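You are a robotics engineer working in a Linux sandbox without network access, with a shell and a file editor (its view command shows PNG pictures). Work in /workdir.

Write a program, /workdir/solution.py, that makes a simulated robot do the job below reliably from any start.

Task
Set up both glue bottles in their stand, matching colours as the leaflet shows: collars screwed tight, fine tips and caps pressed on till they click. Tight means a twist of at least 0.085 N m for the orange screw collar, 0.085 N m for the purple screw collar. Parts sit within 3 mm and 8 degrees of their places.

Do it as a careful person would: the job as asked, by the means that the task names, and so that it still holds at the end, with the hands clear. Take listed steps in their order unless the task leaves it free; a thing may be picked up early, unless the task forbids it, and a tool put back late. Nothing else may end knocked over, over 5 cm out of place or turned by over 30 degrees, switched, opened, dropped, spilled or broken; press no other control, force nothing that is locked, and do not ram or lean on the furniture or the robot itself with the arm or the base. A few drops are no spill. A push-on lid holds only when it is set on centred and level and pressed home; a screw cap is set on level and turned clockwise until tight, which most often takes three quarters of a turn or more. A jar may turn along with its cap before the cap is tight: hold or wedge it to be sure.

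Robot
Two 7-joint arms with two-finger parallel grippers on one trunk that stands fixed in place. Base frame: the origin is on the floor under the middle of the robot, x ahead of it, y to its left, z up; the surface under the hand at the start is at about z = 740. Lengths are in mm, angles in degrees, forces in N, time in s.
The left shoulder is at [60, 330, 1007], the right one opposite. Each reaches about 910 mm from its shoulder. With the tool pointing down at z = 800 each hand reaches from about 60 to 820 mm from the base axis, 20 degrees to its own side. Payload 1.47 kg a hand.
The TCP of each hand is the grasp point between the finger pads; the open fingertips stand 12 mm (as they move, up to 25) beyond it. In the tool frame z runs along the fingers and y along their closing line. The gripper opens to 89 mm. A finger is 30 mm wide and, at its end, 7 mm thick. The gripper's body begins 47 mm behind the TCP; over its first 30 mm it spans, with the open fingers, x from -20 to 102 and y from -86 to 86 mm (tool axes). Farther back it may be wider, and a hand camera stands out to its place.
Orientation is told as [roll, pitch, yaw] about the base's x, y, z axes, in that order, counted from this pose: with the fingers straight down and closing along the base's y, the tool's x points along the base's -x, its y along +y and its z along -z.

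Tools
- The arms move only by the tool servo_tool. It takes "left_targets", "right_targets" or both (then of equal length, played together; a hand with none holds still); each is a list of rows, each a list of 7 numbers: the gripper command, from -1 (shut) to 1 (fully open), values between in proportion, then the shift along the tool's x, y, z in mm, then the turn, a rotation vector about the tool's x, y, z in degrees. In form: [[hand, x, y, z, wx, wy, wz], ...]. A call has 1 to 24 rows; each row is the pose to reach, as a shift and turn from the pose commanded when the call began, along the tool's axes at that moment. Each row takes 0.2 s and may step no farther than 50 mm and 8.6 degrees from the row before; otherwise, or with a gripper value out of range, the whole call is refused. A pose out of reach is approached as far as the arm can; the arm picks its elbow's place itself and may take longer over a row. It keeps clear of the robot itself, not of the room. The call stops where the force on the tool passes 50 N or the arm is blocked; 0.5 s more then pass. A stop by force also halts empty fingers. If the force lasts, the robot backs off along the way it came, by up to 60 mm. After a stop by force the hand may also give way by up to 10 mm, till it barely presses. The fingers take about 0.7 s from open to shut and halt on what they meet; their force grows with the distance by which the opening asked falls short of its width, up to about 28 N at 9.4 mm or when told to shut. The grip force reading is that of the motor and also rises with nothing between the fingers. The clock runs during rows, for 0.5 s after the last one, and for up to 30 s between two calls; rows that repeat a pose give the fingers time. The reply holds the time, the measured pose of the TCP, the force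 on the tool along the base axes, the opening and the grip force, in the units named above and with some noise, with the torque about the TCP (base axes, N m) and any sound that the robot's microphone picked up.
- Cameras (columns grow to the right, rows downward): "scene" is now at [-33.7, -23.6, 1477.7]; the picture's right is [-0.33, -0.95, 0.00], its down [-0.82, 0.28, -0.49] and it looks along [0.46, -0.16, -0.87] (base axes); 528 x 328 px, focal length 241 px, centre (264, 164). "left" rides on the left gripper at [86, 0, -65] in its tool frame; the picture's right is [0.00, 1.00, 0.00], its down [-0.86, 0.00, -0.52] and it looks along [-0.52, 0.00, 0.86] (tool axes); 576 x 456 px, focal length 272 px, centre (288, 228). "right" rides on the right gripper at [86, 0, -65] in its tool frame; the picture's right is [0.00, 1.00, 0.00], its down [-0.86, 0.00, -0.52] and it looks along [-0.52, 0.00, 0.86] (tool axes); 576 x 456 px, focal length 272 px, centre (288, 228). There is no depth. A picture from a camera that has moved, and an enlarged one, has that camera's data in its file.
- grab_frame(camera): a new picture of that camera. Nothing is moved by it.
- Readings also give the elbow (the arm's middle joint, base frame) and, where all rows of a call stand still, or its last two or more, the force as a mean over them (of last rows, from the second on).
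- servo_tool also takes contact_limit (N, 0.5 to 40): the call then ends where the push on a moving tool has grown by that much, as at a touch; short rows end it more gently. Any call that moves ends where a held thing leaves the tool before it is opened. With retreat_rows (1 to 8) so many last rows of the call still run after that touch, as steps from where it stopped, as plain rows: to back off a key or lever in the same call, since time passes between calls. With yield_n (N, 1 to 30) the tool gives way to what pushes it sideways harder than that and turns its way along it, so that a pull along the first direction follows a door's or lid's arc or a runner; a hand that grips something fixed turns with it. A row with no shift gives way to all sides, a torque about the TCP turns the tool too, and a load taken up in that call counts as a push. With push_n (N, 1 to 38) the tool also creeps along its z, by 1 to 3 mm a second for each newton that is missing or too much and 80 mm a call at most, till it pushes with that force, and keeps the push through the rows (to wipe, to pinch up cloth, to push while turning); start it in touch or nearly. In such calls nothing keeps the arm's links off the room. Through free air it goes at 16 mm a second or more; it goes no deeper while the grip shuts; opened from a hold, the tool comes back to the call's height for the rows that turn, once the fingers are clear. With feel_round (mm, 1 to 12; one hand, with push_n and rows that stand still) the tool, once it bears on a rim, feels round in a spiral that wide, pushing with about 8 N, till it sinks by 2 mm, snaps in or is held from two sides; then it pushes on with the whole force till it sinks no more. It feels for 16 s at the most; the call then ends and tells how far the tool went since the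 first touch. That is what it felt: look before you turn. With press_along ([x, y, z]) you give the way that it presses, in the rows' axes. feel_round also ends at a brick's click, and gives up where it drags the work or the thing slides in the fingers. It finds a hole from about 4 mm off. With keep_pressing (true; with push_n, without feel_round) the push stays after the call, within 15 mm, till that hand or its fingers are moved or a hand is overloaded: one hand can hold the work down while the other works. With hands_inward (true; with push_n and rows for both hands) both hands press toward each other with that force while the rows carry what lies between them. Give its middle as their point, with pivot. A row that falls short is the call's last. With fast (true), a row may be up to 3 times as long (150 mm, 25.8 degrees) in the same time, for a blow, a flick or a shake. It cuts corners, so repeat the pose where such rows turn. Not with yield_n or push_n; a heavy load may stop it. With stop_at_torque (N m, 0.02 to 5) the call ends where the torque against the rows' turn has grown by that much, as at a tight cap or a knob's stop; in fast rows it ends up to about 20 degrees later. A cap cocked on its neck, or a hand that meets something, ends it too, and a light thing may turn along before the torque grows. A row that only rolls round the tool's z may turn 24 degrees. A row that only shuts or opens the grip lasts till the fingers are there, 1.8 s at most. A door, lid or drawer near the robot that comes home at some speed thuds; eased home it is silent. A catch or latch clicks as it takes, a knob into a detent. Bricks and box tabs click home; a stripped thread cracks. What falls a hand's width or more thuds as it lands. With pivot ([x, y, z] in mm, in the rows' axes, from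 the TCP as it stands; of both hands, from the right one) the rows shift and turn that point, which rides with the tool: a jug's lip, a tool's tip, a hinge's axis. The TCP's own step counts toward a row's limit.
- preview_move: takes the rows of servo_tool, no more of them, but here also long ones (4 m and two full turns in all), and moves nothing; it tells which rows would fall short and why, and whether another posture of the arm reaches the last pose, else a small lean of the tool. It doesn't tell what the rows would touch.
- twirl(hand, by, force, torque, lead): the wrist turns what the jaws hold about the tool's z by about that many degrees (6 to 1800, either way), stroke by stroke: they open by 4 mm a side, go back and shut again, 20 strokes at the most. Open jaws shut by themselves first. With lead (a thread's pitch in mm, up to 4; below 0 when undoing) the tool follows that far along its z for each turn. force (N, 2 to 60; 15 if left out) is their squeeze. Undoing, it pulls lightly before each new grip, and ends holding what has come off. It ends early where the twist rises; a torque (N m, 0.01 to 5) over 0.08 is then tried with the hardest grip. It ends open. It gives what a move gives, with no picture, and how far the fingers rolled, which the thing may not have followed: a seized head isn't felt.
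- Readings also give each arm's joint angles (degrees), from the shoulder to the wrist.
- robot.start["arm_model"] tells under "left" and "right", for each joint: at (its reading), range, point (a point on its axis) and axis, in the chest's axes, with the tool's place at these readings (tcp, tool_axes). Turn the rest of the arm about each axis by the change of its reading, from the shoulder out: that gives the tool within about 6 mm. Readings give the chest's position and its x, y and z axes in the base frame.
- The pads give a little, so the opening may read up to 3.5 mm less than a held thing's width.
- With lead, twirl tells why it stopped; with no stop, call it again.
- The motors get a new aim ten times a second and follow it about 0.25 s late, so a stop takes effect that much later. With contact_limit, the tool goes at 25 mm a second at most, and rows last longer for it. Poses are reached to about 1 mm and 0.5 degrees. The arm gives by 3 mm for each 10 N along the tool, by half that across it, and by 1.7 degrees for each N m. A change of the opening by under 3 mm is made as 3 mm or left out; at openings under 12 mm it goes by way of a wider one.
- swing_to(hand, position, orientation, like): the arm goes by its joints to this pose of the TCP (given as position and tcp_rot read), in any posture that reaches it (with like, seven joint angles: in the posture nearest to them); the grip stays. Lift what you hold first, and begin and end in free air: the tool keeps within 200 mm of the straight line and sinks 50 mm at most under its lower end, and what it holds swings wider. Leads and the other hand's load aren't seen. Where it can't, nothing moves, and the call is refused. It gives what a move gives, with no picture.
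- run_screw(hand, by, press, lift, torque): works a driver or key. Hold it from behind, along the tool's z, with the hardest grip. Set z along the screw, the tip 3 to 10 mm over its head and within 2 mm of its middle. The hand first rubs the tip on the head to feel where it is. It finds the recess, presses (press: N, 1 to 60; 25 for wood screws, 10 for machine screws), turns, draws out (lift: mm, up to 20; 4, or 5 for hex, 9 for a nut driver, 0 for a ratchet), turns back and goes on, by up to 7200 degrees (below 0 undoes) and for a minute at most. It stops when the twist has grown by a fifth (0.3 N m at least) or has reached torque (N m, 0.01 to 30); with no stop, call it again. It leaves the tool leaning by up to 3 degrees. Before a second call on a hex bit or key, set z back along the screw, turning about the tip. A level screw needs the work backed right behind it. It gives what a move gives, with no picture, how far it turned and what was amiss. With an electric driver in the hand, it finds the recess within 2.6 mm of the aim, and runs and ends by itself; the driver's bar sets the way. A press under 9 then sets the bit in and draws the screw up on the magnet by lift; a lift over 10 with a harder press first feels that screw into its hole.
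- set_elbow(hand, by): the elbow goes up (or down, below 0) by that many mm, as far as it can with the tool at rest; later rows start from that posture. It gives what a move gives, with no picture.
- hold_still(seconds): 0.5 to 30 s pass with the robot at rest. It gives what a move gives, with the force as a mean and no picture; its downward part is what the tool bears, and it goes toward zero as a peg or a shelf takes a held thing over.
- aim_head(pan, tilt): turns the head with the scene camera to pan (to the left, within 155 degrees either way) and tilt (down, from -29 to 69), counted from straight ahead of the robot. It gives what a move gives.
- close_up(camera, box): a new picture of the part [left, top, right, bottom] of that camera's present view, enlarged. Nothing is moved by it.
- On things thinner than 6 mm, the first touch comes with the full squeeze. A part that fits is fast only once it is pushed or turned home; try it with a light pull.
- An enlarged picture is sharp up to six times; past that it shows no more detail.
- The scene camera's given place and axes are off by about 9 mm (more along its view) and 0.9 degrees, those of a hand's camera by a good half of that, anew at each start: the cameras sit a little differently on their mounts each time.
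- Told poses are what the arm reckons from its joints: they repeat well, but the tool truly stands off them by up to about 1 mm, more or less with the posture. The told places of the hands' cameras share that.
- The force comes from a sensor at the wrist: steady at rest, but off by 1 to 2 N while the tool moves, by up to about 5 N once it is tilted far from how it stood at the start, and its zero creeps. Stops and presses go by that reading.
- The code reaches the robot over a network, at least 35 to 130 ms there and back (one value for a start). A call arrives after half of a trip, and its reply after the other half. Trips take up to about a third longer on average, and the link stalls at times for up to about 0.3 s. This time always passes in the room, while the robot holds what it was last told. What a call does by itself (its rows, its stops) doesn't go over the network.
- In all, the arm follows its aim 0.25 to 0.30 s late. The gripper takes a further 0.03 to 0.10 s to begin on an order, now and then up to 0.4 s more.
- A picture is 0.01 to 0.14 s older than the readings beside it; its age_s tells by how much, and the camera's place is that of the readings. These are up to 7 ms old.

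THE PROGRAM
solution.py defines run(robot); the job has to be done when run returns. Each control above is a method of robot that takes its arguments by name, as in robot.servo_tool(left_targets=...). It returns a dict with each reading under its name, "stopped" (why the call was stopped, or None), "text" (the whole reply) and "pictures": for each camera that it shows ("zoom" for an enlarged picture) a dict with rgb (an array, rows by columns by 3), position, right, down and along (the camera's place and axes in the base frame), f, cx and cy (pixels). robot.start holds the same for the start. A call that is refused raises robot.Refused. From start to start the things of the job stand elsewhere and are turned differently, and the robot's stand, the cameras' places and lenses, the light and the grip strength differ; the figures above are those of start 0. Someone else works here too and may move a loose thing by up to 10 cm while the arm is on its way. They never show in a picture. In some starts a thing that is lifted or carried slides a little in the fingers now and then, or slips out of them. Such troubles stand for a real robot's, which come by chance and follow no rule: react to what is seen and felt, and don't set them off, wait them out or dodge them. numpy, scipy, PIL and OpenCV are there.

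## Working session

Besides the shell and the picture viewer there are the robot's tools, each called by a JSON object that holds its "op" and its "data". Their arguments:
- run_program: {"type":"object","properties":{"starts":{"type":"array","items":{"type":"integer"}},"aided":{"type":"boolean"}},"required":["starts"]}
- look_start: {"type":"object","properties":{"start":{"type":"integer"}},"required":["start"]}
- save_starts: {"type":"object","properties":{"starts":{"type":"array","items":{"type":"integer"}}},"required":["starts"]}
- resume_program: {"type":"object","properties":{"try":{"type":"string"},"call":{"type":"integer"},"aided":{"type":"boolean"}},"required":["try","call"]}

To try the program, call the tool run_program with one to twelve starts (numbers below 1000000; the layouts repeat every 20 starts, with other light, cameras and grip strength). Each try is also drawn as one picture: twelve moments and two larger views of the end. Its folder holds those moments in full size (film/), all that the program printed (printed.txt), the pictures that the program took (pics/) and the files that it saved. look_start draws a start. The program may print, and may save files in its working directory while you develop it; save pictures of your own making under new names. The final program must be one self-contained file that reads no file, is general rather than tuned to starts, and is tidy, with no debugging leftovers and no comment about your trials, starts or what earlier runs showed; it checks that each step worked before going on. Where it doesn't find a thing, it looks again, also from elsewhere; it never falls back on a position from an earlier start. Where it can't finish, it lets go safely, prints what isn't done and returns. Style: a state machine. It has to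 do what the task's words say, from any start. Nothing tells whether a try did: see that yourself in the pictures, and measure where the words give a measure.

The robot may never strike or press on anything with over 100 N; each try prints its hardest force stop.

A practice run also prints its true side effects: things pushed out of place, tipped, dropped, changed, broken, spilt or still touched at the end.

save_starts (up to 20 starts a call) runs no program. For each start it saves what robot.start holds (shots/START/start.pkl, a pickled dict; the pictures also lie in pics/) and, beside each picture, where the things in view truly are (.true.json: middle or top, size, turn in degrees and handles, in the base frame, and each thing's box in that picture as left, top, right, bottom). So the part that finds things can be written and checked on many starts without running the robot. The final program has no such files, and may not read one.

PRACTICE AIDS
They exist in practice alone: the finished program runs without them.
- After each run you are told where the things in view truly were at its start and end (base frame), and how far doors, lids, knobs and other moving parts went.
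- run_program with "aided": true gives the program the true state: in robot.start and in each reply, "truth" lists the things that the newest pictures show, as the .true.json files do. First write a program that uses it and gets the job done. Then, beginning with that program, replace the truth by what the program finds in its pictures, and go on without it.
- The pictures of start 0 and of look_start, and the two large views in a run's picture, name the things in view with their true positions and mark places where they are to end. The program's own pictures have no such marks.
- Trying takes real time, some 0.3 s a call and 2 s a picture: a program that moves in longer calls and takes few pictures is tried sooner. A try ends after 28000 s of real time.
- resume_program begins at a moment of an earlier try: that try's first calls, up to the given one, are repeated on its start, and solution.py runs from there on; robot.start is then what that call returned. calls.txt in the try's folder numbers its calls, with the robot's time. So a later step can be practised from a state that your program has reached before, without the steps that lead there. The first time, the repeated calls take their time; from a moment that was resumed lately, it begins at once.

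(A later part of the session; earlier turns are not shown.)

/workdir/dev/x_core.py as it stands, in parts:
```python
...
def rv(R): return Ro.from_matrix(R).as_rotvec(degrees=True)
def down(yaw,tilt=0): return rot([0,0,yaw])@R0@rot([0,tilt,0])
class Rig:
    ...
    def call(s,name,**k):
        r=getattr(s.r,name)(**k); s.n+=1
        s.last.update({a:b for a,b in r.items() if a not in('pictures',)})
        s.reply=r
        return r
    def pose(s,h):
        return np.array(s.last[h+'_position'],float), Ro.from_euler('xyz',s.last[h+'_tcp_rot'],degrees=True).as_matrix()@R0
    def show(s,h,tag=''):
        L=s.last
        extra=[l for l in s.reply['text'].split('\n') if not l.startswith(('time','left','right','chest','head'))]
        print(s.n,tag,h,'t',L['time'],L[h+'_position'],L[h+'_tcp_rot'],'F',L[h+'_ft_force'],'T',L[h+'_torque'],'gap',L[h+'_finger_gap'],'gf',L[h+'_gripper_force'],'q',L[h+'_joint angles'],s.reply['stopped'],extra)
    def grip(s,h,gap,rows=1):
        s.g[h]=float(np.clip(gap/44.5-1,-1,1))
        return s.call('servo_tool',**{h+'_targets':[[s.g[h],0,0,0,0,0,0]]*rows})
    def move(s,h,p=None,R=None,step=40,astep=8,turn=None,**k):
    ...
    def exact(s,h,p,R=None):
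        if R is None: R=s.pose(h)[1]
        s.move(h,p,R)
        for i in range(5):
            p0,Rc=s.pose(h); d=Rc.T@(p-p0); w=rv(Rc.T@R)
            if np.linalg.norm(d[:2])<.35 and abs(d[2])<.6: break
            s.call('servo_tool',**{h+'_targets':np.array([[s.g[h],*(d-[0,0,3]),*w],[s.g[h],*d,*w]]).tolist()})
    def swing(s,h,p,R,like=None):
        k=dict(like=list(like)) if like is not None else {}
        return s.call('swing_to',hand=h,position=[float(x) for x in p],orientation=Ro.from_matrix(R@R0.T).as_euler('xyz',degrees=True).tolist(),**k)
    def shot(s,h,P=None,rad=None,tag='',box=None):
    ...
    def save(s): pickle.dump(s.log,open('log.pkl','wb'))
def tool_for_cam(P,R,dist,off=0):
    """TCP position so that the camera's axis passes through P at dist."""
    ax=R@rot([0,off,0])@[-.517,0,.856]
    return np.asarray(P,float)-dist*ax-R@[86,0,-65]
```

```bash
cd /workdir && head -14 runs/016_start0/printed.txt | cut -c1-220; cat > dev/e9.py <<'EOF'
def run(robot):
    g=Rig(robot); g.g['left']=28/44.5-1; g.g['right']=-1
    try: go(g)
    finally: g.save()
def tr(g,word):
    r=g.call('grab_frame',camera='scene')
    print('   T',[(t['name'][:12],t['centre'],t['yaw'],t['tilt']) for t in r['truth'] if any(w in t['name'] for w in word)])
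def go(g):
    h='right'; W=['orange label','orange screw','orange fine']
    R=down(90,0)
    P=np.array([429.6,-31.3,0])
    g.exact(h,P+[0,0,883],R); g.show(h,'above'); tr(g,W)
    g.call('servo_tool',right_targets=[[-1,0,0,0,0,0,0]]*10,push_n=35,feel_round=2); g.show(h,'feel'); t=g.reply['text']; k={k:v for k,v in g.reply.items() if k not in('text','pictures','truth')}
    print(t); print(k); tr(g,W)
    g.shot(h,P+[0,0,845],35,tag='pushed')
    g.grip(h,24); g.move(h,P+[0,0,930]); tr(g,W)
    g.shot(h,P+[0,0,845],35,tag='done')
EOF
cat dev/x_core.py dev/e9.py > solution.py
```

```text
5 above right t 375.5 [429.9, -31.4, 885.9] [0.3, 0.2, 89.9] F [0.1, 0.0, 0.0] T [-0.01, 0.01, 0.0] gap 8.8 gf 27.8 q [19.2, 7.4, 20.2, 122.7, -3.2, 50.8, 131.4] None []
   T [('orange label', [430.0, -30.0, 793.0], -100.0, 0), ('orange screw', [430.0, -30.0, 832.0], -24.0, 0), ('orange fine ', [430.0, -30.0, 867.0], 72.0, 1)]
7 step0 right t 376.6 [429.8, -31.5, 884.6] [0.3, 0.1, 89.9] F [0.0, 0.2, 0.1] T [-0.03, -0.01, 0.0] gap 8.8 gf 27.9 q [19.2, 7.4, 20.2, 122.8, -3.2, 50.6, 131.4] None []
8 step1 right t 377.6 [429.9, -31.3, 882.6] [0.3, 0.1, 89.9] F [0.1, 0.1, 0.0] T [-0.02, 0.01, 0.0] gap 8.8 gf 27.5 q [19.2, 7.6, 20.2, 122.9, -3.3, 50.3, 131.5] None []
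   T [('orange label', [430.0, -30.0, 793.0], -100.0, 0), ('orange screw', [430.0, -30.0, 832.0], -24.0, 0), ('orange fine ', [430.0, -30.0, 864.0], 72.0, 1)]
10 step2 right t 378.6 [429.8, -31.3, 881.8] [0.3, 0.2, 89.9] F [0.3, 0.3, 0.1] T [-0.04, 0.04, 0.0] gap 8.8 gf 27.7 q [19.2, 7.7, 20.2, 123.0, -3.4, 50.1, 131.5] None []
11 step3 right t 379.6 [430.3, -31.4, 880.5] [0.2, 0.1, 89.9] F [0.3, 0.0, 2.7] T [0.0, 0.01, 0.0] gap 8.8 gf 27.5 q [19.2, 7.9, 20.1, 123.0, -3.5, 49.9, 131.5] None []
   T [('orange label', [430.0, -30.0, 793.0], -99.0, 0), ('orange screw', [430.0, -30.0, 832.0], -23.0, 0), ('orange fine ', [430.0, -30.0, 862.0], 72.0, 1)]
13 step4 right t 380.7 [430.4, -31.3, 880.1] [0.2, 0.1, 89.9] F [0.2, -0.1, 3.6] T [-0.03, 0.02, -0.01] gap 8.8 gf 28.1 q [19.3, 7.9, 20.1, 123.0, -3.5, 49.8, 131.6] None []
14 step5 right t 381.7 [430.3, -31.0, 879.8] [0.1, 0.1, 89.9] F [-0.3, -0.3, 5.9] T [-0.05, -0.03, -0.01] gap 8.8 gf 28.0 q [19.3, 8.0, 20.1, 123.1, -3.6, 49.7, 131.6] None []
   T [('orange label', [430.0, -30.0, 793.0], -99.0, 0), ('orange screw', [430.0, -30.0, 832.0], -23.0, 0), ('orange fine ', [431.0, -30.0, 861.0], 72.0, 1)]
16 step6 right t 382.7 [430.0, -31.0, 879.4] [0.1, 0.0, 89.9] F [0.1, 0.0, 6.8] T [-0.04, -0.02, -0.01] gap 8.8 gf 28.1 q [19.3, 7.9, 20.1, 123.2, -3.6, 49.5, 131.6] None []
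17 step7 right t 383.7 [430.3, -31.0, 879.0] [0.0, 0.0, 89.9] F [-0.3, -0.5, 9.2] T [-0.03, -0.01, 0.0] gap 8.8 gf 27.8 q [19.3, 8.0, 20.1, 123.2, -3.6, 49.3, 131.7] None []
   T [('orange label', [430.0, -30.0, 793.0], -99.0, 0), ('orange screw', [431.0, -29.0, 832.0], -23.0, 0), ('orange fine ', [431.0, -30.0, 860.0], 72.0, 1)]
```

{"op": "resume_program", "data": {"try": "015_start0", "call": 214, "aided": true}}

```text
start 0: the program ran to its end; ended at 396 s after 13 calls; force stops 0; side effects: none; picture: runs/017_start0/film.png
truly, at the start (base frame, mm): orange label glue bottle middle [465.0, -248.0, 787.0], turned -125.0 degrees; purple label glue bottle middle [565.0, -231.0, 778.0], turned -159.0 degrees; orange screw collar middle [292.0, -2.0, 761.0], turned -7.0 degrees; orange fine tip middle [418.0, 109.0, 756.0], turned 68.0 degrees; orange tall cap middle [393.0, -405.0, 747.0], turned 104.0 degrees; purple screw collar middle [325.0, -400.0, 752.0], turned -55.0 degrees; purple tall cap middle [252.0, 172.0, 752.0], turned 112.0 degrees; foam sticker f middle [540.0, -573.0, 754.0], turned -90.0 degrees; glue bottle stand middle [430.0, -70.0, 763.0], turned -90.0 degrees; red foam heart middle [537.0, -639.0, 754.0], turned -90.0 degrees; foam sticker p middle [618.0, -573.0, 754.0], turned -90.0 degrees; glue parts board middle [395.0, -70.0, 749.0], turned -90.0 degrees; foam sticker c middle [618.0, -639.0, 754.0], turned -90.0 degrees; foam sticker o middle [540.0, -705.0, 754.0], turned -90.0 degrees; glue bottle leaflet middle [712.0, -109.0, 873.0], turned -92.0 degrees; foam sticker r middle [696.0, -573.0, 754.0], turned -90.0 degrees
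truly, at the end (base frame, mm): orange label glue bottle middle [431.0, -29.0, 793.0], turned -98.0 degrees; purple label glue bottle middle [565.0, -231.0, 778.0], turned -159.0 degrees; orange screw collar middle [431.0, -29.0, 832.0], turned -22.0 degrees; orange fine tip middle [503.0, -18.0, 754.0], turned 79.0 degrees; orange tall cap middle [393.0, -405.0, 747.0], turned 104.0 degrees; purple screw collar middle [325.0, -400.0, 752.0], turned -55.0 degrees; purple fine tip middle [244.0, 38.0, 747.0], turned -116.0 degrees; purple tall cap middle [250.0, 175.0, 751.0], turned 102.0 degrees; glue bottle stand middle [430.0, -69.0, 763.0], turned -91.0 degrees; glue parts board middle [395.0, -70.0, 749.0], turned -90.0 degrees; glue bottle leaflet middle [712.0, -109.0, 873.0], turned -92.0 degrees
, 864.0], 72.0, 1)]
7 feel right t 393.0 [431.3, -31.8, 878.9] [-0.2, -0.5, 89.9] F [-0.2, 1.8, 7.8] T [-0.02, 0.01, -0.01] gap 8.8 gf 28.1 q [19.6, 7.6, 19.4, 123.8, -3.0, 48.6, 131.0] None ['the right tool went since the first touch: [0.6, -0.9, -0.9]']
time: 393.0
left_position: [349.6, 249.1, 961.1]
left_tcp_rot: [0.1, 0.2, -89.9]
left_ft_force: [-0.2, 0.3, 0.0]
left_mean force: [-0.21, 0.25, -0.17]
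left_torque: [-0.06, -0.01, 0.0]
left_finger_gap: 27.6
left_gripper_force: 0.0
left_joint angles: [9.6, -33.9, 5.4, 148.3, 3.1, 65.5, 102.9]
left_elbow: [-59.0, 344.8, 1278.8]
right_position: [431.3, -31.8, 878.9]
right_tcp_rot: [-0.2, -0.5, 89.9]
right_ft_force: [-0.2, 1.8, 7.8]
right_mean force: [-0.29, -0.14, 7.88]
right_torque: [-0.02, 0.01, -0.01]
right_finger_gap: 8.8
right_gripper_force: 28.1
right_joint angles: [19.6, 7.6, 19.4, 123.8, -3.0, 48.6, 131.0]
right_elbow: [137.0, -284.1, 1291.0]
right joints allow a turn about the tool's z of: [40.0, -310.0]
the right tool went since the first touch: [0.6, -0.9, -0.9]
chest position: [-0.1, -0.1, 1007.0]
chest axes: [[1.0, 0.0, 0.0001], [0.0, 1.0, 0.0], [-0.0001, 0.0, 1.0]]
head pan, tilt: [-19.0, 60.6]
{'stopped': None, 'time': 393.0, 'left_position': [349.6, 249.1, 961.1], 'left_tcp_rot': [0.1, 0.2, -89.9], 'left_ft_force': [-0.2, 0.3, 0.0], 'left_mean force': [-0.21, 0.25, -0.17], 'left_torque': [-0.06, -0.01, 0.0], 'left_finger_gap': 27.6, 'left_gripper_force': 0.0, 'left_joint angles': [9.6, -33.9, 5.4, 148.3, 3.1, 65.5, 102.9], 'left_elbow': [-59.0, 344.8, 1278.8], 'right_position': [431.3, -31.8, 878.9], 'right_tcp_rot': [-0.2, -0.5, 89.9], 'right_ft_force': [-0.2, 1.8, 7.8], 'right_mean force': [-0.29, -0.14, 7.88], 'right_torque': [-0.02, 0.01, -0.01], 'right_finger_gap': 8.8, 'right_gripper_force': 28.1, 'right_joint angles': [19.6, 7.6, 19.4, 123.8, -3.0, 48.6, 131.0], 'right_elbow': [137.0, -284.1, 1291.0], "right joints allow a turn about the tool's z of": [40.0, -310.0], 'the right tool went since the first touch': [0.6, -0.9, -0.9], 'chest position': [-0.1, -0.1, 1007.0], 'chest axes': [[1.0, 0.0, 0.0001], [0.0, 1.0, 0.0], [-0.0001, 0.0, 1.0]], 'head pan, tilt': [-19.0, 60.6]}
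   T [('orange label', [431.0, -29.0, 794.0], -98.0, 1), ('orange screw', [431.0, -30.0, 832.0], -23.0, 1), ('orange fine ', [432.0, -30.0, 860.0], 72.0, 1)]
   T [('orange label', [431.0, -29.0, 793.0], -98.0, 0), ('orange screw', [431.0, -29.0, 832.0], -22.0, 0), ('orange fine ', [503.0, -18.0, 754.0], 78.0, 102)]
```

```bash
cd /workdir && cat > dev/e9.py <<'EOF'
def run(robot):
    g=Rig(robot); g.g['left']=28/44.5-1; g.g['right']=-1
    try: go(g)
    finally: g.save()
def tr(g,word):
    r=g.call('grab_frame',camera='scene')
    print('   T',[(t['name'][:12],t['centre'],t['yaw'],t['tilt']) for t in r['truth'] if any(w in t['name'] for w in word)])
def go(g):
    h='right'; W=['orange label','orange screw','orange fine']
    R=down(90,0)
    P=np.array([429.6,-31.3,0])
    g.exact(h,P+[0,0,884],R); g.show(h,'above'); tr(g,W)
    for yaw in (-90,-135):
        RL=down(yaw,-45); T=np.array([430,-30,845.])
        g.swing('left',tool_for_cam(T,RL,190),RL); g.show('left')
        g.shot('left',T,25,tag='side')
    g.shot(h,P+[0,0,845],25,tag='own')
    for dx,dy in [(0,0),(-.7,0),(.7,0),(0,-.7),(0,.7),(-.7,-.7),(-.7,.7),(.7,-.7),(.7,.7),(-1.4,0),(0,-1.4),(0,1.4),(1.4,0)]:
        g.exact(h,P+[dx,dy,884],R); p0=g.pose(h)[0]
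        g.call('servo_tool',right_targets=[[-1,0,0,.7*i,0,0,0] for i in range(1,20)],contact_limit=2.5); print(dx,dy,p0,g.pose(h)[0],g.last['right_ft_force'],str(g.reply['stopped'])[:20])
        if g.pose(h)[0][2]<877: break
        g.move(h,g.pose(h)[0]+[0,0,5])
    tr(g,W)
    g.shot(h,P+[0,0,845],35,tag='pushed')
    g.shot('left',T,25,tag='side')
EOF
cat dev/x_core.py dev/e9.py > solution.py
cat > lg.py <<'EOF'
import pickle,cv2,numpy as np,sys
L=pickle.load(open(f'runs/{sys.argv[1]}/log.pkl','rb'))
if len(sys.argv)>2: L=eval('L['+sys.argv[2]+']')
ims=[np.ascontiguousarray(e['pic']['rgb'][...,::-1]) for e in L]
for i,e in zip(ims,L): cv2.putText(i,f"{e['n']} {e['tag']} {e['cam']}",(5,15),0,.5,(0,255,0),1)
ims=[cv2.resize(i,(576,456)) for i in ims]
while len(ims)%3: ims.append(ims[0]*0)
cv2.imwrite('v/a.png',np.vstack([np.hstack(ims[i:i+3]) for i in range(0,len(ims),3)]))
EOF
```

```text
(no output)
```

{"op": "resume_program", "data": {"try": "015_start0", "call": 214, "aided": true}}

```text
start 0: the program ran to its end; ended at 466 s after 90 calls; force stops 0; side effects: gb orange tip is still touched; picture: runs/018_start0/film.png
truly, at the start (base frame, mm): orange label glue bottle middle [465.0, -248.0, 787.0], turned -125.0 degrees; purple label glue bottle middle [565.0, -231.0, 778.0], turned -159.0 degrees; orange screw collar middle [292.0, -2.0, 761.0], turned -7.0 degrees; orange fine tip middle [418.0, 109.0, 756.0], turned 68.0 degrees; orange tall cap middle [393.0, -405.0, 747.0], turned 104.0 degrees; purple screw collar middle [325.0, -400.0, 752.0], turned -55.0 degrees; purple tall cap middle [252.0, 172.0, 752.0], turned 112.0 degrees; foam sticker f middle [540.0, -573.0, 754.0], turned -90.0 degrees; glue bottle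 stand middle [430.0, -70.0, 763.0], turned -90.0 degrees; red foam heart middle [537.0, -639.0, 754.0], turned -90.0 degrees; foam sticker p middle [618.0, -573.0, 754.0], turned -90.0 degrees; glue parts board middle [395.0, -70.0, 749.0], turned -90.0 degrees; foam sticker c middle [618.0, -639.0, 754.0], turned -90.0 degrees; foam sticker o middle [540.0, -705.0, 754.0], turned -90.0 degrees; glue bottle leaflet middle [712.0, -109.0, 873.0], turned -92.0 degrees; foam sticker r middle [696.0, -573.0, 754.0], turned -90.0 degrees
truly, at the end (base frame, mm): orange label glue bottle middle [431.0, -30.0, 793.0], turned -92.0 degrees; purple label glue bottle middle [565.0, -231.0, 778.0], turned -159.0 degrees; orange screw collar middle [431.0, -30.0, 832.0], turned -16.0 degrees; orange fine tip middle [431.0, -30.0, 867.0], turned 72.0 degrees; orange tall cap middle [393.0, -405.0, 747.0], turned 104.0 degrees; purple screw collar middle [325.0, -400.0, 752.0], turned -55.0 degrees; purple fine tip middle [244.0, 38.0, 747.0], turned -116.0 degrees; purple tall cap middle [250.0, 175.0, 751.0], turned 102.0 degrees; glue bottle stand middle [430.0, -69.0, 763.0], turned -91.0 degrees; glue parts board middle [395.0, -70.0, 749.0], turned -90.0 degrees; glue bottle leaflet middle [712.0, -109.0, 873.0], turned -92.0 degrees
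3 above right t 373.6 [429.6, -31.3, 883.6] [0.0, -0.2, 89.7] F [0.0, 0.5, 0.1] T [-0.08, -0.01, 0.0] gap 8.8 gf 28.0 q [19.1, 7.2, 20.2, 123.3, -3.0, 49.8, 131.4] None []
   T [('orange label', [430.0, -30.0, 793.0], -100.0, 0), ('orange screw', [430.0, -30.0, 832.0], -24.0, 0), ('orange fine ', [430.0, -30.0, 865.0], 71.0, 1)]
5  left t 375.6 [430.2, 46.9, 905.4] [-0.1, -44.9, -90.1] F [-0.1, 0.3, 0.1] T [-0.03, -0.02, 0.01] gap 27.6 gf 0.1 q [27.6, -2.3, -3.8, 139.2, 66.6, 44.8, 62.9] None []
7  left t 377.3 [484.7, 25.3, 904.8] [0.2, -45.0, -135.1] F [-0.2, 0.2, -0.1] T [-0.03, -0.02, 0.03] gap 27.6 gf 0.1 q [5.4, 28.5, 16.6, 97.0, 33.4, 78.3, 52.7] None []
0 0 [429.9 -31.4 883.6] [430.3 -31.2 880.4] [0.3, 0.5, 0.7] stopped in row 8 (ri
-0.7 0 [428.6 -31.9 883.8] [428.9 -31.7 880.6] [0.2, 0.1, 0.8] stopped in row 9 (ri
0.7 0 [430.2 -31.3 883.9] [430.3 -31.3 880.5] [0.1, 0.5, 0.5] stopped in row 8 (ri
0 -0.7 [430.2 -32.2 884. ] [430.7 -32.1 880.4] [0.3, -0.1, 0.8] stopped in row 8 (ri
0 0.7 [429.7 -30.8 884.2] [429.4 -30.2 880.8] [0.1, 0.5, 0.8] stopped in row 8 (ri
-0.7 -0.7 [428.8 -31.9 883.9] [429.3 -31.8 880.4] [0.1, 0.3, 0.9] stopped in row 8 (ri
-0.7 0.7 [428.2 -31.1 884. ] [428.1 -31.2 880.8] [0.3, 0.4, 0.7] stopped in row 7 (ri
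0.7 -0.7 [430.  -31.8 883.6] [430.1 -31.7 880.3] [-0.2, 0.1, 0.7] stopped in row 8 (ri
0.7 0.7 [430.6 -30.7 883.4] [430.8 -30.4 880.4] [-0.1, 0.5, 1.0] stopped in row 8 (ri
-1.4 0 [428.  -31.5 884.1] [428.6 -31.4 880.6] [0.0, -0.1, 0.6] stopped in row 9 (ri
0 -1.4 [429.7 -32.8 884.3] [430.1 -32.4 880.7] [0.0, 0.0, 0.8] stopped in row 9 (ri
0 1.4 [429.7 -30.2 884.1] [429.9 -30.5 880.2] [-0.1, 0.1, 0.3] stopped in row 9 (ri
1.4 0 [430.9 -31.  884.4] [430.9 -31.3 880.3] [-0.4, 0.3, 0.4] stopped in row 9 (ri
   T [('orange label', [431.0, -30.0, 793.0], -92.0, 0), ('orange screw', [431.0, -30.0, 832.0], -16.0, 0), ('orange fine ', [431.0, -30.0, 867.0], 72.0, 3)]
```

```bash
cd /workdir && python lg.py 018_start0
```

```text
(no output)
```

View /workdir/v/a.png

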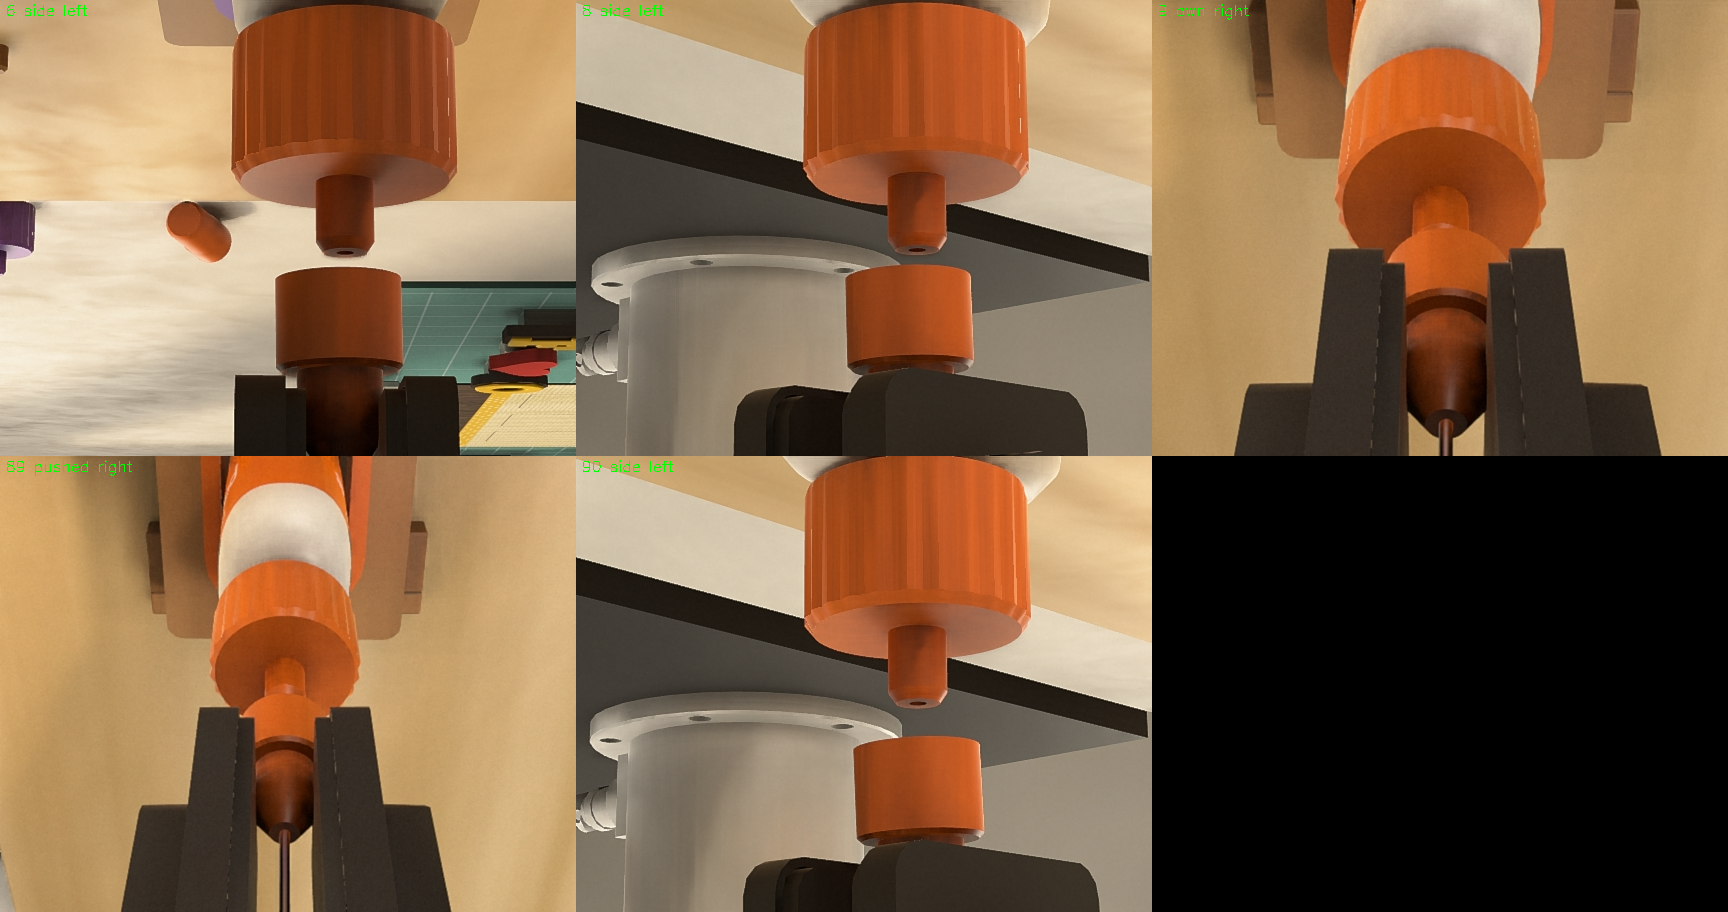

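```bash
cd /workdir && tail -92 runs/018_start0/calls.txt | head -14; cat > dev/e9.py <<'EOF'
def run(robot):
    g=Rig(robot); g.g['left']=28/44.5-1; g.g['right']=-1
    try: go(g)
    finally: g.save()
def tr(g,word):
    r=g.call('grab_frame',camera='scene')
    print('   T',[(t['name'][:12],t['centre'],t['yaw'],t['tilt']) for t in r['truth'] if any(w in t['name'] for w in word)])
def go(g):
    h='right'; W=['orange label','orange screw','orange fine']
    R=down(90,0)
    P=np.array([430.2,-31.9,0]); T=np.array([430,-30,842.])
    g.exact(h,P+[0,0,883],R); g.show(h,'above'); g.shot('left',T,25,tag='side')
    for i in range(14):
        p,Rc=g.pose(h); e=(P-p)*[1,1,0]*.8
        if i>0: e+=np.array([-.12,-.1,0])*3.5
        d=Rc.T@(e+[0,0,-2.5]); w=rv(Rc.T@R)*.5
        g.call('servo_tool',right_targets=[[-1,*d,*w]]*2); g.show(h,'step%d'%i); t=g.reply['text']; k={k:v for k,v in g.reply.items() if k not in('text','pictures','truth')}; F=g.last['right_ft_force'][2]
        if i%2: g.shot('left',T,25,tag='F%.0f'%F)
        if 'click' in t: print(t); print(k); break
        if F>40: break
    tr(g,W)
    g.grip(h,24); g.move(h,P+[0,0,930]); tr(g,W)
    g.shot('left',T,25,tag='done')
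EOF
cat dev/x_core.py dev/e9.py > solution.py
```

```text
213 369.8 s servo_tool
214 370.8 s servo_tool
215 371.6 s servo_tool
216 372.6 s servo_tool
217 373.6 s servo_tool
218 373.6 s grab_frame
219 375.6 s swing_to
220 375.7 s close_up
221 377.3 s swing_to
222 377.4 s close_up
223 377.4 s close_up
224 378.2 s servo_tool
225 379.2 s servo_tool
226 380.2 s servo_tool
```

{"op": "resume_program", "data": {"try": "018_start0", "call": 221, "aided": true}}

```text
start 0: the program ran to its end; ended at 397 s after 29 calls; force stops 0; side effects: none; picture: runs/019_start0/film.png
truly, at the start (base frame, mm): orange label glue bottle middle [465.0, -248.0, 787.0], turned -125.0 degrees; purple label glue bottle middle [565.0, -231.0, 778.0], turned -159.0 degrees; orange screw collar middle [292.0, -2.0, 761.0], turned -7.0 degrees; orange fine tip middle [418.0, 109.0, 756.0], turned 68.0 degrees; orange tall cap middle [393.0, -405.0, 747.0], turned 104.0 degrees; purple screw collar middle [325.0, -400.0, 752.0], turned -55.0 degrees; purple tall cap middle [252.0, 172.0, 752.0], turned 112.0 degrees; foam sticker f middle [540.0, -573.0, 754.0], turned -90.0 degrees; glue bottle stand middle [430.0, -70.0, 763.0], turned -90.0 degrees; red foam heart middle [537.0, -639.0, 754.0], turned -90.0 degrees; foam sticker p middle [618.0, -573.0, 754.0], turned -90.0 degrees; glue parts board middle [395.0, -70.0, 749.0], turned -90.0 degrees; foam sticker c middle [618.0, -639.0, 754.0], turned -90.0 degrees; foam sticker o middle [540.0, -705.0, 754.0], turned -90.0 degrees; glue bottle leaflet middle [712.0, -109.0, 873.0], turned -92.0 degrees; foam sticker r middle [696.0, -573.0, 754.0], turned -90.0 degrees
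truly, at the end (base frame, mm): orange label glue bottle middle [430.0, -30.0, 793.0], turned -98.0 degrees; purple label glue bottle middle [565.0, -231.0, 778.0], turned -159.0 degrees; orange screw collar middle [430.0, -30.0, 832.0], turned -23.0 degrees; orange fine tip middle [430.0, -30.0, 854.0], turned 72.0 degrees; orange tall cap middle [393.0, -405.0, 747.0], turned 104.0 degrees; purple screw collar middle [325.0, -400.0, 752.0], turned -55.0 degrees; purple fine tip middle [244.0, 38.0, 747.0], turned -116.0 degrees; purple tall cap middle [250.0, 175.0, 751.0], turned 102.0 degrees; glue bottle stand middle [430.0, -70.0, 763.0], turned -91.0 degrees; glue parts board middle [395.0, -70.0, 749.0], turned -90.0 degrees; glue bottle leaflet middle [712.0, -109.0, 873.0], turned -92.0 degrees
0.0, 0.03, 0.0] gap 8.8 gf 27.5 q [19.2, 7.7, 20.1, 123.3, -3.6, 49.5, 131.2] None []
7 step2 right t 382.2 [430.2, -31.7, 879.6] [-0.4, -0.2, 89.8] F [0.1, 0.8, 6.3] T [0.0, 0.02, 0.0] gap 8.8 gf 27.6 q [19.2, 7.5, 20.1, 123.8, -3.5, 48.8, 131.7] None []
8 step3 right t 383.2 [430.5, -31.9, 879.1] [-0.5, -0.3, 89.8] F [-0.1, 0.9, 9.1] T [0.02, 0.04, 0.0] gap 8.8 gf 28.2 q [19.2, 7.5, 20.1, 124.0, -3.5, 48.5, 131.6] None []
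10 step4 right t 384.3 [430.1, -31.8, 878.6] [-0.3, 0.1, 89.8] F [0.1, 0.9, 11.7] T [0.0, -0.01, 0.0] gap 8.8 gf 28.5 q [19.3, 7.7, 20.1, 123.6, -3.8, 49.0, 131.9] None []
11 step5 right t 385.2 [430.6, -31.7, 878.2] [-0.4, -0.1, 90.4] F [-0.5, 0.7, 16.3] T [-0.07, -0.01, 0.0] gap 8.8 gf 27.9 q [19.2, 7.7, 20.1, 123.8, -3.7, 48.6, 131.2] None []
13 step6 right t 386.3 [430.6, -31.9, 878.1] [-0.1, -0.1, 90.0] F [-0.5, 0.6, 19.2] T [0.0, -0.04, 0.01] gap 8.8 gf 27.7 q [19.2, 7.9, 20.1, 123.6, -3.5, 48.9, 131.4] None []
14 step7 right t 387.3 [430.8, -31.7, 877.0] [-0.2, -0.2, 89.9] F [-0.4, 0.1, 20.7] T [0.0, 0.0, 0.0] gap 8.8 gf 28.1 q [19.2, 8.0, 20.0, 123.7, -3.6, 48.7, 131.5] None []
16 step8 right t 388.3 [430.5, -31.7, 876.8] [-0.3, -0.2, 89.9] F [-0.5, -0.4, 23.7] T [0.04, -0.04, 0.0] gap 8.8 gf 28.1 q [19.2, 7.9, 20.0, 123.9, -3.6, 48.3, 131.5] None []
17 step9 right t 389.3 [429.8, -32.0, 875.1] [-0.4, -0.3, 89.9] F [0.1, 0.0, 25.2] T [0.01, -0.03, -0.01] gap 8.8 gf 27.9 q [19.2, 7.8, 20.0, 124.3, -3.6, 47.9, 131.6] None []
19 step10 right t 390.4 [430.4, -32.2, 873.9] [-0.4, -0.1, 89.9] F [-0.3, 0.1, 27.7] T [0.01, 0.0, 0.0] gap 8.8 gf 28.0 q [19.3, 8.1, 20.0, 124.1, -3.9, 48.0, 131.8] None []
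20 step11 right t 391.4 [429.9, -32.1, 869.7] [0.2, 0.1, 90.0] F [0.6, 0.5, 25.3] T [0.0, -0.04, 0.0] gap 8.8 gf 28.3 q [19.3, 8.8, 19.9, 123.8, -3.9, 48.1, 131.7] None ['heard: snap']
22 step12 right t 392.4 [429.8, -31.8, 869.6] [0.1, 0.0, 89.9] F [0.4, -0.1, 28.3] T [-0.02, -0.03, 0.0] gap 8.8 gf 28.0 q [19.4, 8.8, 19.9, 123.9, -3.9, 48.0, 131.8] None []
23 step13 right t 393.6 [430.0, -31.8, 869.5] [0.0, -0.1, 90.0] F [0.2, 0.0, 31.5] T [0.02, -0.01, 0.01] gap 8.8 gf 28.2 q [19.3, 8.8, 19.9, 124.1, -3.9, 47.7, 131.7] None []
   T [('orange label', [430.0, -30.0, 793.0], -99.0, 0), ('orange screw', [430.0, -30.0, 831.0], -23.0, 0), ('orange fine ', [430.0, -30.0, 854.0], 72.0, 0)]
   T [('orange label', [430.0, -30.0, 793.0], -98.0, 0), ('orange screw', [430.0, -30.0, 832.0], -23.0, 0), ('orange fine ', [430.0, -30.0, 854.0], 72.0, 0)]
```

```bash
cd /workdir && cut -c1-130 runs/019_start0/printed.txt; python lg.py 019_start0
```

```text
2 above right t 379.1 [430.0, -31.8, 883.0] [-0.5, -0.1, 90.2] F [0.1, 0.1, 0.2] T [-0.02, 0.01, 0.0] gap 8.8 gf 28.0 q [19.2, 7.1
4 step0 right t 380.2 [429.9, -31.6, 881.0] [0.0, -0.3, 89.7] F [0.4, 0.1, 0.4] T [0.01, 0.05, 0.0] gap 8.8 gf 27.9 q [19.1, 7.5, 
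5 step1 right t 381.2 [430.4, -31.4, 880.3] [0.0, 0.0, 90.3] F [0.0, 0.8, 3.7] T [0.0, 0.03, 0.0] gap 8.8 gf 27.5 q [19.2, 7.7, 20
7 step2 right t 382.2 [430.2, -31.7, 879.6] [-0.4, -0.2, 89.8] F [0.1, 0.8, 6.3] T [0.0, 0.02, 0.0] gap 8.8 gf 27.6 q [19.2, 7.5, 
8 step3 right t 383.2 [430.5, -31.9, 879.1] [-0.5, -0.3, 89.8] F [-0.1, 0.9, 9.1] T [0.02, 0.04, 0.0] gap 8.8 gf 28.2 q [19.2, 7.5
10 step4 right t 384.3 [430.1, -31.8, 878.6] [-0.3, 0.1, 89.8] F [0.1, 0.9, 11.7] T [0.0, -0.01, 0.0] gap 8.8 gf 28.5 q [19.3, 7.7
11 step5 right t 385.2 [430.6, -31.7, 878.2] [-0.4, -0.1, 90.4] F [-0.5, 0.7, 16.3] T [-0.07, -0.01, 0.0] gap 8.8 gf 27.9 q [19.2,
13 step6 right t 386.3 [430.6, -31.9, 878.1] [-0.1, -0.1, 90.0] F [-0.5, 0.6, 19.2] T [0.0, -0.04, 0.01] gap 8.8 gf 27.7 q [19.2, 
14 step7 right t 387.3 [430.8, -31.7, 877.0] [-0.2, -0.2, 89.9] F [-0.4, 0.1, 20.7] T [0.0, 0.0, 0.0] gap 8.8 gf 28.1 q [19.2, 8.0
16 step8 right t 388.3 [430.5, -31.7, 876.8] [-0.3, -0.2, 89.9] F [-0.5, -0.4, 23.7] T [0.04, -0.04, 0.0] gap 8.8 gf 28.1 q [19.2,
17 step9 right t 389.3 [429.8, -32.0, 875.1] [-0.4, -0.3, 89.9] F [0.1, 0.0, 25.2] T [0.01, -0.03, -0.01] gap 8.8 gf 27.9 q [19.2,
19 step10 right t 390.4 [430.4, -32.2, 873.9] [-0.4, -0.1, 89.9] F [-0.3, 0.1, 27.7] T [0.01, 0.0, 0.0] gap 8.8 gf 28.0 q [19.3, 8
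20 step11 right t 391.4 [429.9, -32.1, 869.7] [0.2, 0.1, 90.0] F [0.6, 0.5, 25.3] T [0.0, -0.04, 0.0] gap 8.8 gf 28.3 q [19.3, 8.8
22 step12 right t 392.4 [429.8, -31.8, 869.6] [0.1, 0.0, 89.9] F [0.4, -0.1, 28.3] T [-0.02, -0.03, 0.0] gap 8.8 gf 28.0 q [19.4, 
23 step13 right t 393.6 [430.0, -31.8, 869.5] [0.0, -0.1, 90.0] F [0.2, 0.0, 31.5] T [0.02, -0.01, 0.01] gap 8.8 gf 28.2 q [19.3, 
   T [('orange label', [430.0, -30.0, 793.0], -99.0, 0), ('orange screw', [430.0, -30.0, 831.0], -23.0, 0), ('orange fine ', [430.
   T [('orange label', [430.0, -30.0, 793.0], -98.0, 0), ('orange screw', [430.0, -30.0, 832.0], -23.0, 0), ('orange fine ', [430.
```

View /workdir/v/a.png

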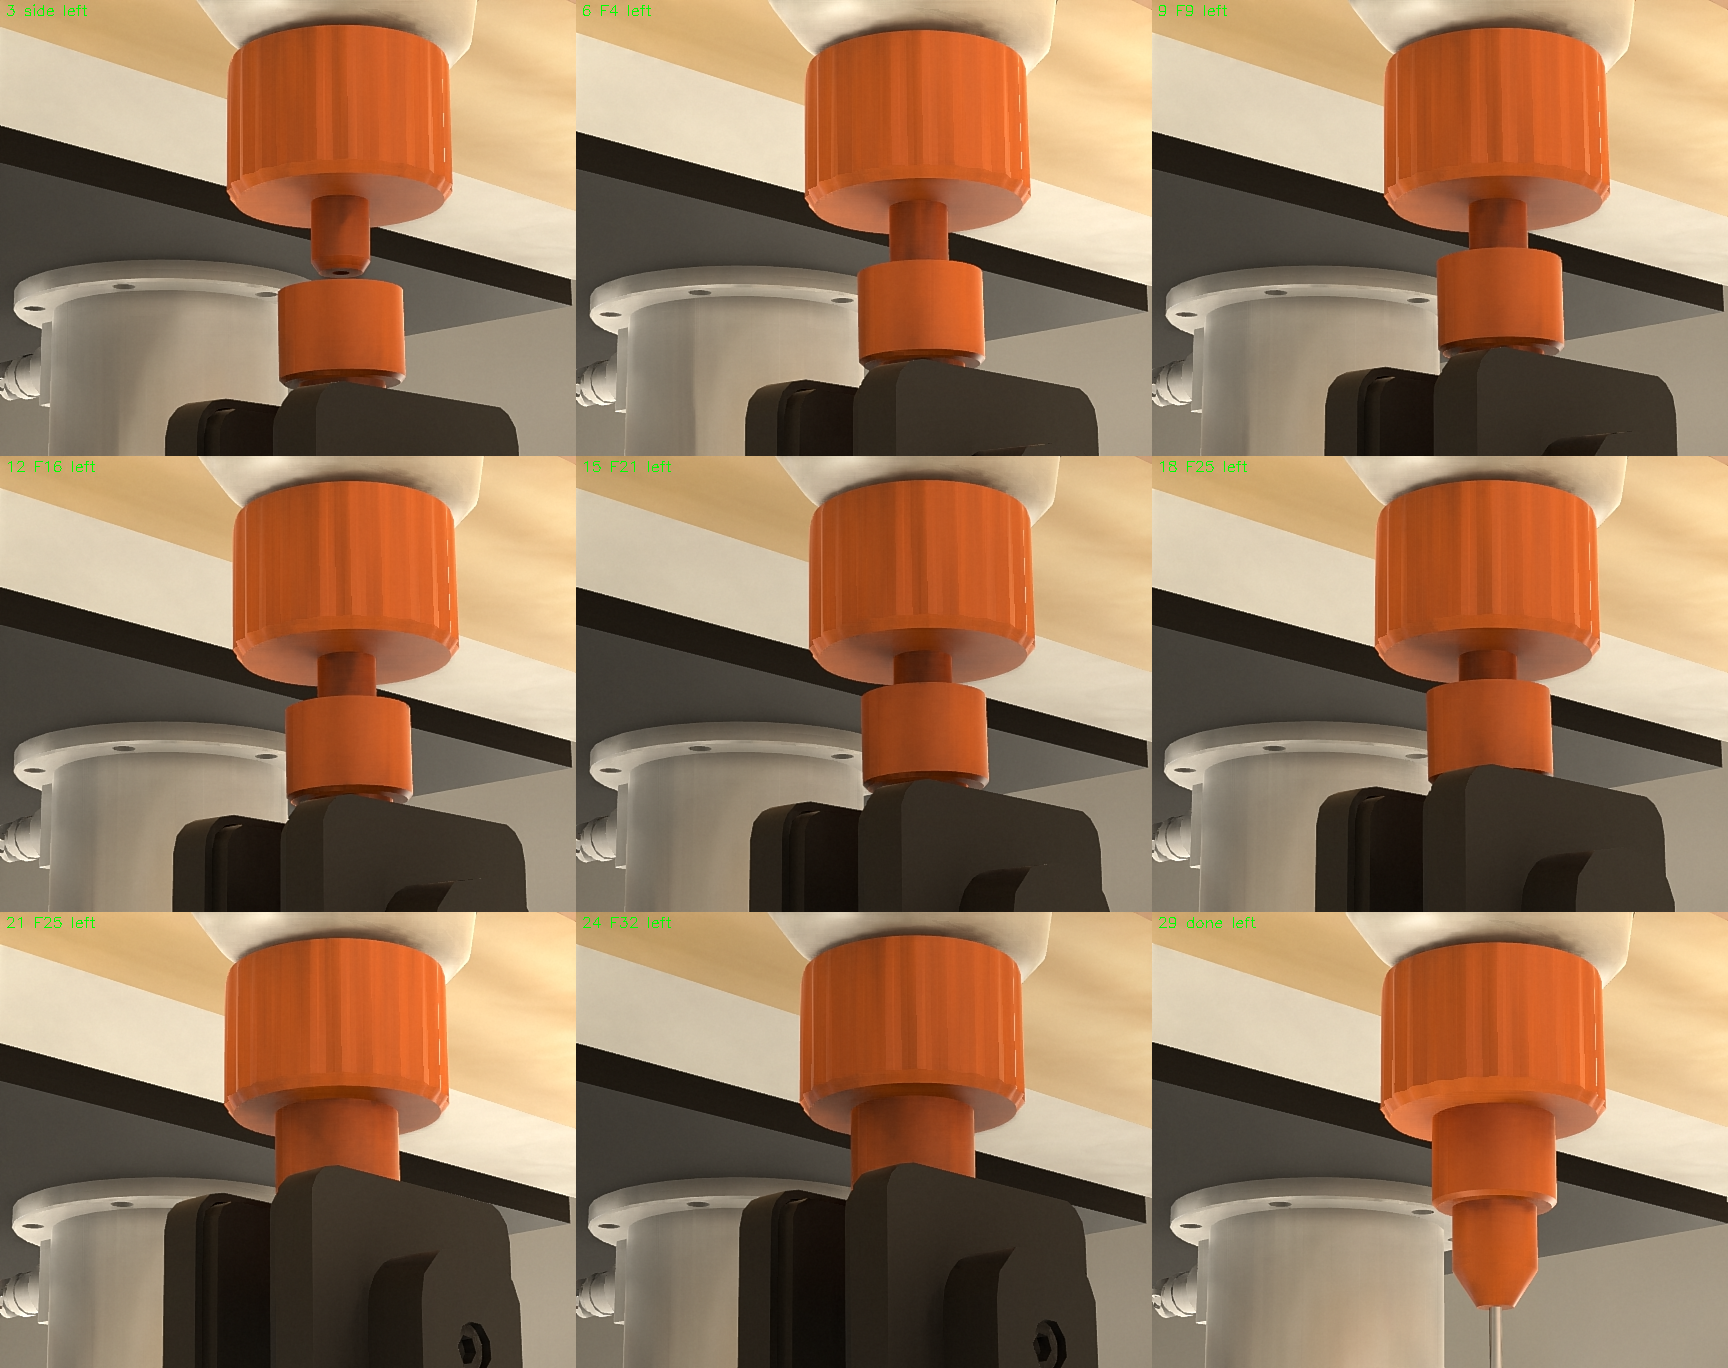

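```bash
cd /workdir && python dev/x_geo.py; tail -5 runs/019_start0/calls.txt
```

```text
tip [400.62 116.18 755.61] [ 0.93 -0.37 -0.01] [ 6.77 10.07  4.64 16.89 20.98  2.04] med 0.5574974717281742
cap [ 396.55 -420.62  748.61] [-0.25  0.97 -0.02] [ 7.52 11.94  6.98 31.5  32.96  6.04  2.46] med 0.9662403589758541
collar [292.08  -1.53 749.21] [ 0.01 -0.01  1.  ] [12.37 14.09] med 0.9042178662645532
246 393.7 s grab_frame
247 395.6 s servo_tool
248 396.6 s servo_tool
249 396.6 s grab_frame
250 396.7 s close_up
```

```bash
cd /workdir && cat > dev/e10.py <<'EOF'
def run(robot):
    g=Rig(robot); g.g['left']=28/44.5-1; g.g['right']=24/44.5-1
    try: go(g)
    finally: g.save()
def tr(g,word):
    r=g.call('grab_frame',camera='scene')
    print('   T',[(t['name'][:12],t['centre'],t['yaw'],t['tilt']) for t in r['truth'] if any(w in t['name'] for w in word)])
def go(g):
    h='right'; W=['orange label','orange tall','orange fine']
    g.move('left',[450,250,980])
    g.move(h,[400,-100,980])
    M=np.array([396.55,-420.62,748.3]); a=np.array([-.25,.97,0]); a/=np.linalg.norm(a)
    x=-a; z=np.array([0,0,-1.]); R=np.c_[x,np.cross(z,x),z]
    p=M+6*x; p[2]=740.7+25+1.2
    g.swing(h,p+[0,0,120],R); g.grip(h,28); g.exact(h,p+[0,0,20],R); g.shot(h,M,25,tag='pre'); g.exact(h,p,R); g.show(h,'at')
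    off=g.pose(h)[1].T@(M-g.pose(h)[0]); print(off)
    g.grip(h,0); g.show(h,'shut')
    g.move(h,p+[0,0,130],R); g.shot(h,g.pose(h)[0]+R@off,25,tag='held')
    H=np.array([300,-20,870.])
    RA=down(90,-45); RB=down(-90,-45)
    g.swing(h,H-RA@off,RA); g.exact(h,H-RA@off,RA); g.show(h,'present')
    H=g.pose(h)[0]+g.pose(h)[1]@off-np.array([-.6,-1.45,.9]); d=RA[:,0]
    pB=H-(12.8+25)*d; b='left'
    g.grip(b,26)
    g.swing(b,pB-60*d,RB); g.show(b,'near'); g.shot(b,H-10*d,30,tag='offered')
    g.exact(b,pB-30*d,RB); g.show(b,'near'); g.shot(b,H-10*d,30,tag='offered')
    g.exact(b,pB-8*d,RB); g.show(b,'near')
    g.move(b,pB,RB,step=2,contact_limit=4); g.show(b,'there')
    g.shot('right',H,30,tag='offered'); g.shot('left',H,30,tag='offered')
    g.grip(b,0); g.show(b,'shut')
    g.grip(h,28); g.show(b,'released')
    g.move(h,g.pose(h)[0]-40*RA[:,2]+10*d)
    g.shot('right',H,30,tag='taken'); g.shot('left',H,30,tag='taken'); tr(g,W)
    g.move(h,[350,-250,960])
    R=down(-90,0)
    g.move(b,[330,20,960],R)
    P=np.array([430.5,-29.8,0]); T=np.array([430,-30,865.])
    g.exact(b,P+[0,0,916],R); g.show(b,'above'); tr(g,W)
    g.shot(b,T,30,tag='own')
    for yaw in (90,150):
        RL=down(yaw,-45)
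        g.swing(h,tool_for_cam(T,RL,210),RL); g.show(h)
        g.shot(h,T,30,tag='side')
EOF
cat dev/x_core.py dev/e10.py > solution.py
```

```text
(no output)
```

{"op": "resume_program", "data": {"try": "019_start0", "call": 248, "aided": true}}

```text
start 0: the program ran to its end; ended at 445 s after 50 calls; force stops 0; side effects: gb orange cap is still touched; picture: runs/020_start0/film.png
truly, at the start (base frame, mm): orange label glue bottle middle [465.0, -248.0, 787.0], turned -125.0 degrees; purple label glue bottle middle [565.0, -231.0, 778.0], turned -159.0 degrees; orange screw collar middle [292.0, -2.0, 761.0], turned -7.0 degrees; orange fine tip middle [418.0, 109.0, 756.0], turned 68.0 degrees; orange tall cap middle [393.0, -405.0, 747.0], turned 104.0 degrees; purple screw collar middle [325.0, -400.0, 752.0], turned -55.0 degrees; purple tall cap middle [252.0, 172.0, 752.0], turned 112.0 degrees; foam sticker f middle [540.0, -573.0, 754.0], turned -90.0 degrees; glue bottle stand middle [430.0, -70.0, 763.0], turned -90.0 degrees; red foam heart middle [537.0, -639.0, 754.0], turned -90.0 degrees; foam sticker p middle [618.0, -573.0, 754.0], turned -90.0 degrees; glue parts board middle [395.0, -70.0, 749.0], turned -90.0 degrees; foam sticker c middle [618.0, -639.0, 754.0], turned -90.0 degrees; foam sticker o middle [540.0, -705.0, 754.0], turned -90.0 degrees; glue bottle leaflet middle [712.0, -109.0, 873.0], turned -92.0 degrees; foam sticker r middle [696.0, -573.0, 754.0], turned -90.0 degrees
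truly, at the end (base frame, mm): orange label glue bottle middle [430.0, -30.0, 793.0], turned -98.0 degrees; purple label glue bottle middle [565.0, -231.0, 778.0], turned -159.0 degrees; orange screw collar middle [430.0, -30.0, 832.0], turned -23.0 degrees; orange fine tip middle [430.0, -30.0, 854.0], turned 72.0 degrees; orange tall cap middle [430.0, -31.0, 894.0], turned -90.0 degrees; purple screw collar middle [325.0, -400.0, 752.0], turned -55.0 degrees; purple fine tip middle [244.0, 38.0, 747.0], turned -116.0 degrees; purple tall cap middle [250.0, 175.0, 751.0], turned 102.0 degrees; glue bottle stand middle [430.0, -70.0, 763.0], turned -91.0 degrees; glue parts board middle [395.0, -70.0, 749.0], turned -90.0 degrees; glue bottle leaflet middle [712.0, -109.0, 873.0], turned -92.0 degrees
9 at right t 406.9 [397.9, -426.3, 767.5] [-0.1, -0.1, 104.4] F [-0.1, 0.3, -0.2] T [-0.04, -0.02, 0.0] gap 27.6 gf 0.0 q [9.9, 3.3, -25.2, 153.5, 3.9, 23.6, 56.8] None []
[-5.8  -0.07 19.21]
10 shut right t 407.9 [398.0, -426.3, 767.5] [-0.1, -0.1, 104.9] F [-0.1, 0.2, 0.1] T [-0.03, -0.02, -0.01] gap 14.8 gf 28.3 q [9.8, 3.3, -25.1, 153.5, 3.9, 23.6, 56.3] None []
14 present right t 412.5 [300.0, -37.8, 879.3] [-0.2, -45.2, 90.0] F [0.1, 0.1, 0.2] T [-0.03, 0.0, -0.01] gap 14.8 gf 28.5 q [76.8, -24.4, -35.5, 162.2, 71.8, 20.1, 64.7] None []
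16 near left t 415.7 [300.6, 50.3, 937.6] [0.0, -44.8, -90.1] F [0.0, 0.4, 0.0] T [-0.05, -0.01, 0.0] gap 24.8 gf 0.0 q [27.6, -31.7, 6.8, 161.0, 66.7, 43.5, 75.7] None []
23 near left t 421.6 [301.3, 29.4, 917.2] [0.0, -44.9, -90.1] F [0.2, 0.2, -0.1] T [-0.05, 0.01, -0.02] gap 24.8 gf 0.0 q [30.4, -25.3, 9.0, 159.5, 74.1, 38.4, 70.8] None []
30 near left t 427.6 [300.8, 13.7, 900.8] [0.2, -44.9, -90.1] F [-0.3, 0.4, -0.2] T [-0.07, -0.03, 0.03] gap 24.8 gf 0.0 q [32.3, -20.2, 10.7, 157.9, 80.5, 34.9, 66.2] None []
31 there left t 429.0 [300.7, 7.7, 895.6] [-0.5, -44.8, -89.6] F [-0.3, 0.3, -0.2] T [-0.06, -0.04, 0.03] gap 24.8 gf 0.1 q [32.8, -18.2, 11.3, 157.0, 82.1, 34.1, 65.3] None []
34 shut left t 430.1 [300.7, 7.8, 895.7] [-0.4, -44.8, -89.6] F [-0.5, 0.4, 0.0] T [-0.05, 0.0, 0.02] gap 14.8 gf 27.8 q [32.8, -18.2, 11.2, 157.0, 82.1, 34.2, 65.3] None []
35 released left t 431.1 [300.8, 7.7, 895.7] [-0.4, -44.8, -89.6] F [-0.1, 0.3, -0.2] T [-0.05, -0.01, 0.01] gap 14.8 gf 27.5 q [32.8, -18.2, 11.2, 157.0, 82.1, 34.2, 65.3] None []
   T [('orange label', [430.0, -30.0, 793.0], -98.0, 0), ('orange fine ', [430.0, -30.0, 854.0], 72.0, 0), ('orange tall ', [301.0, -8.0, 881.0], -90.0, 45)]
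44 above left t 439.2 [430.5, -30.1, 915.9] [0.0, 0.4, -89.7] F [0.1, -0.2, 0.1] T [-0.01, 0.03, 0.0] gap 14.8 gf 28.1 q [14.3, 14.0, 32.3, 110.6, -9.1, 58.2, 141.0] None []
   T [('orange label', [430.0, -30.0, 793.0], -98.0, 0), ('orange fine ', [430.0, -30.0, 854.0], 72.0, 0), ('orange tall ', [431.0, -31.0, 895.0], -90.0, 1)]
47  right t 441.5 [430.0, -127.8, 930.1] [0.2, -45.1, 89.7] F [0.4, -0.2, 0.0] T [0.01, 0.04, 0.03] gap 27.6 gf 0.0 q [33.5, -10.5, -22.7, 142.6, 54.5, 52.2, 64.1] None []
49  right t 444.4 [514.1, -78.6, 930.5] [0.2, -45.1, 149.9] F [0.1, 0.1, 0.1] T [-0.02, 0.0, 0.0] gap 27.6 gf 0.1 q [4.8, 37.7, 14.2, 76.7, 23.7, 98.2, 45.3] None []
```

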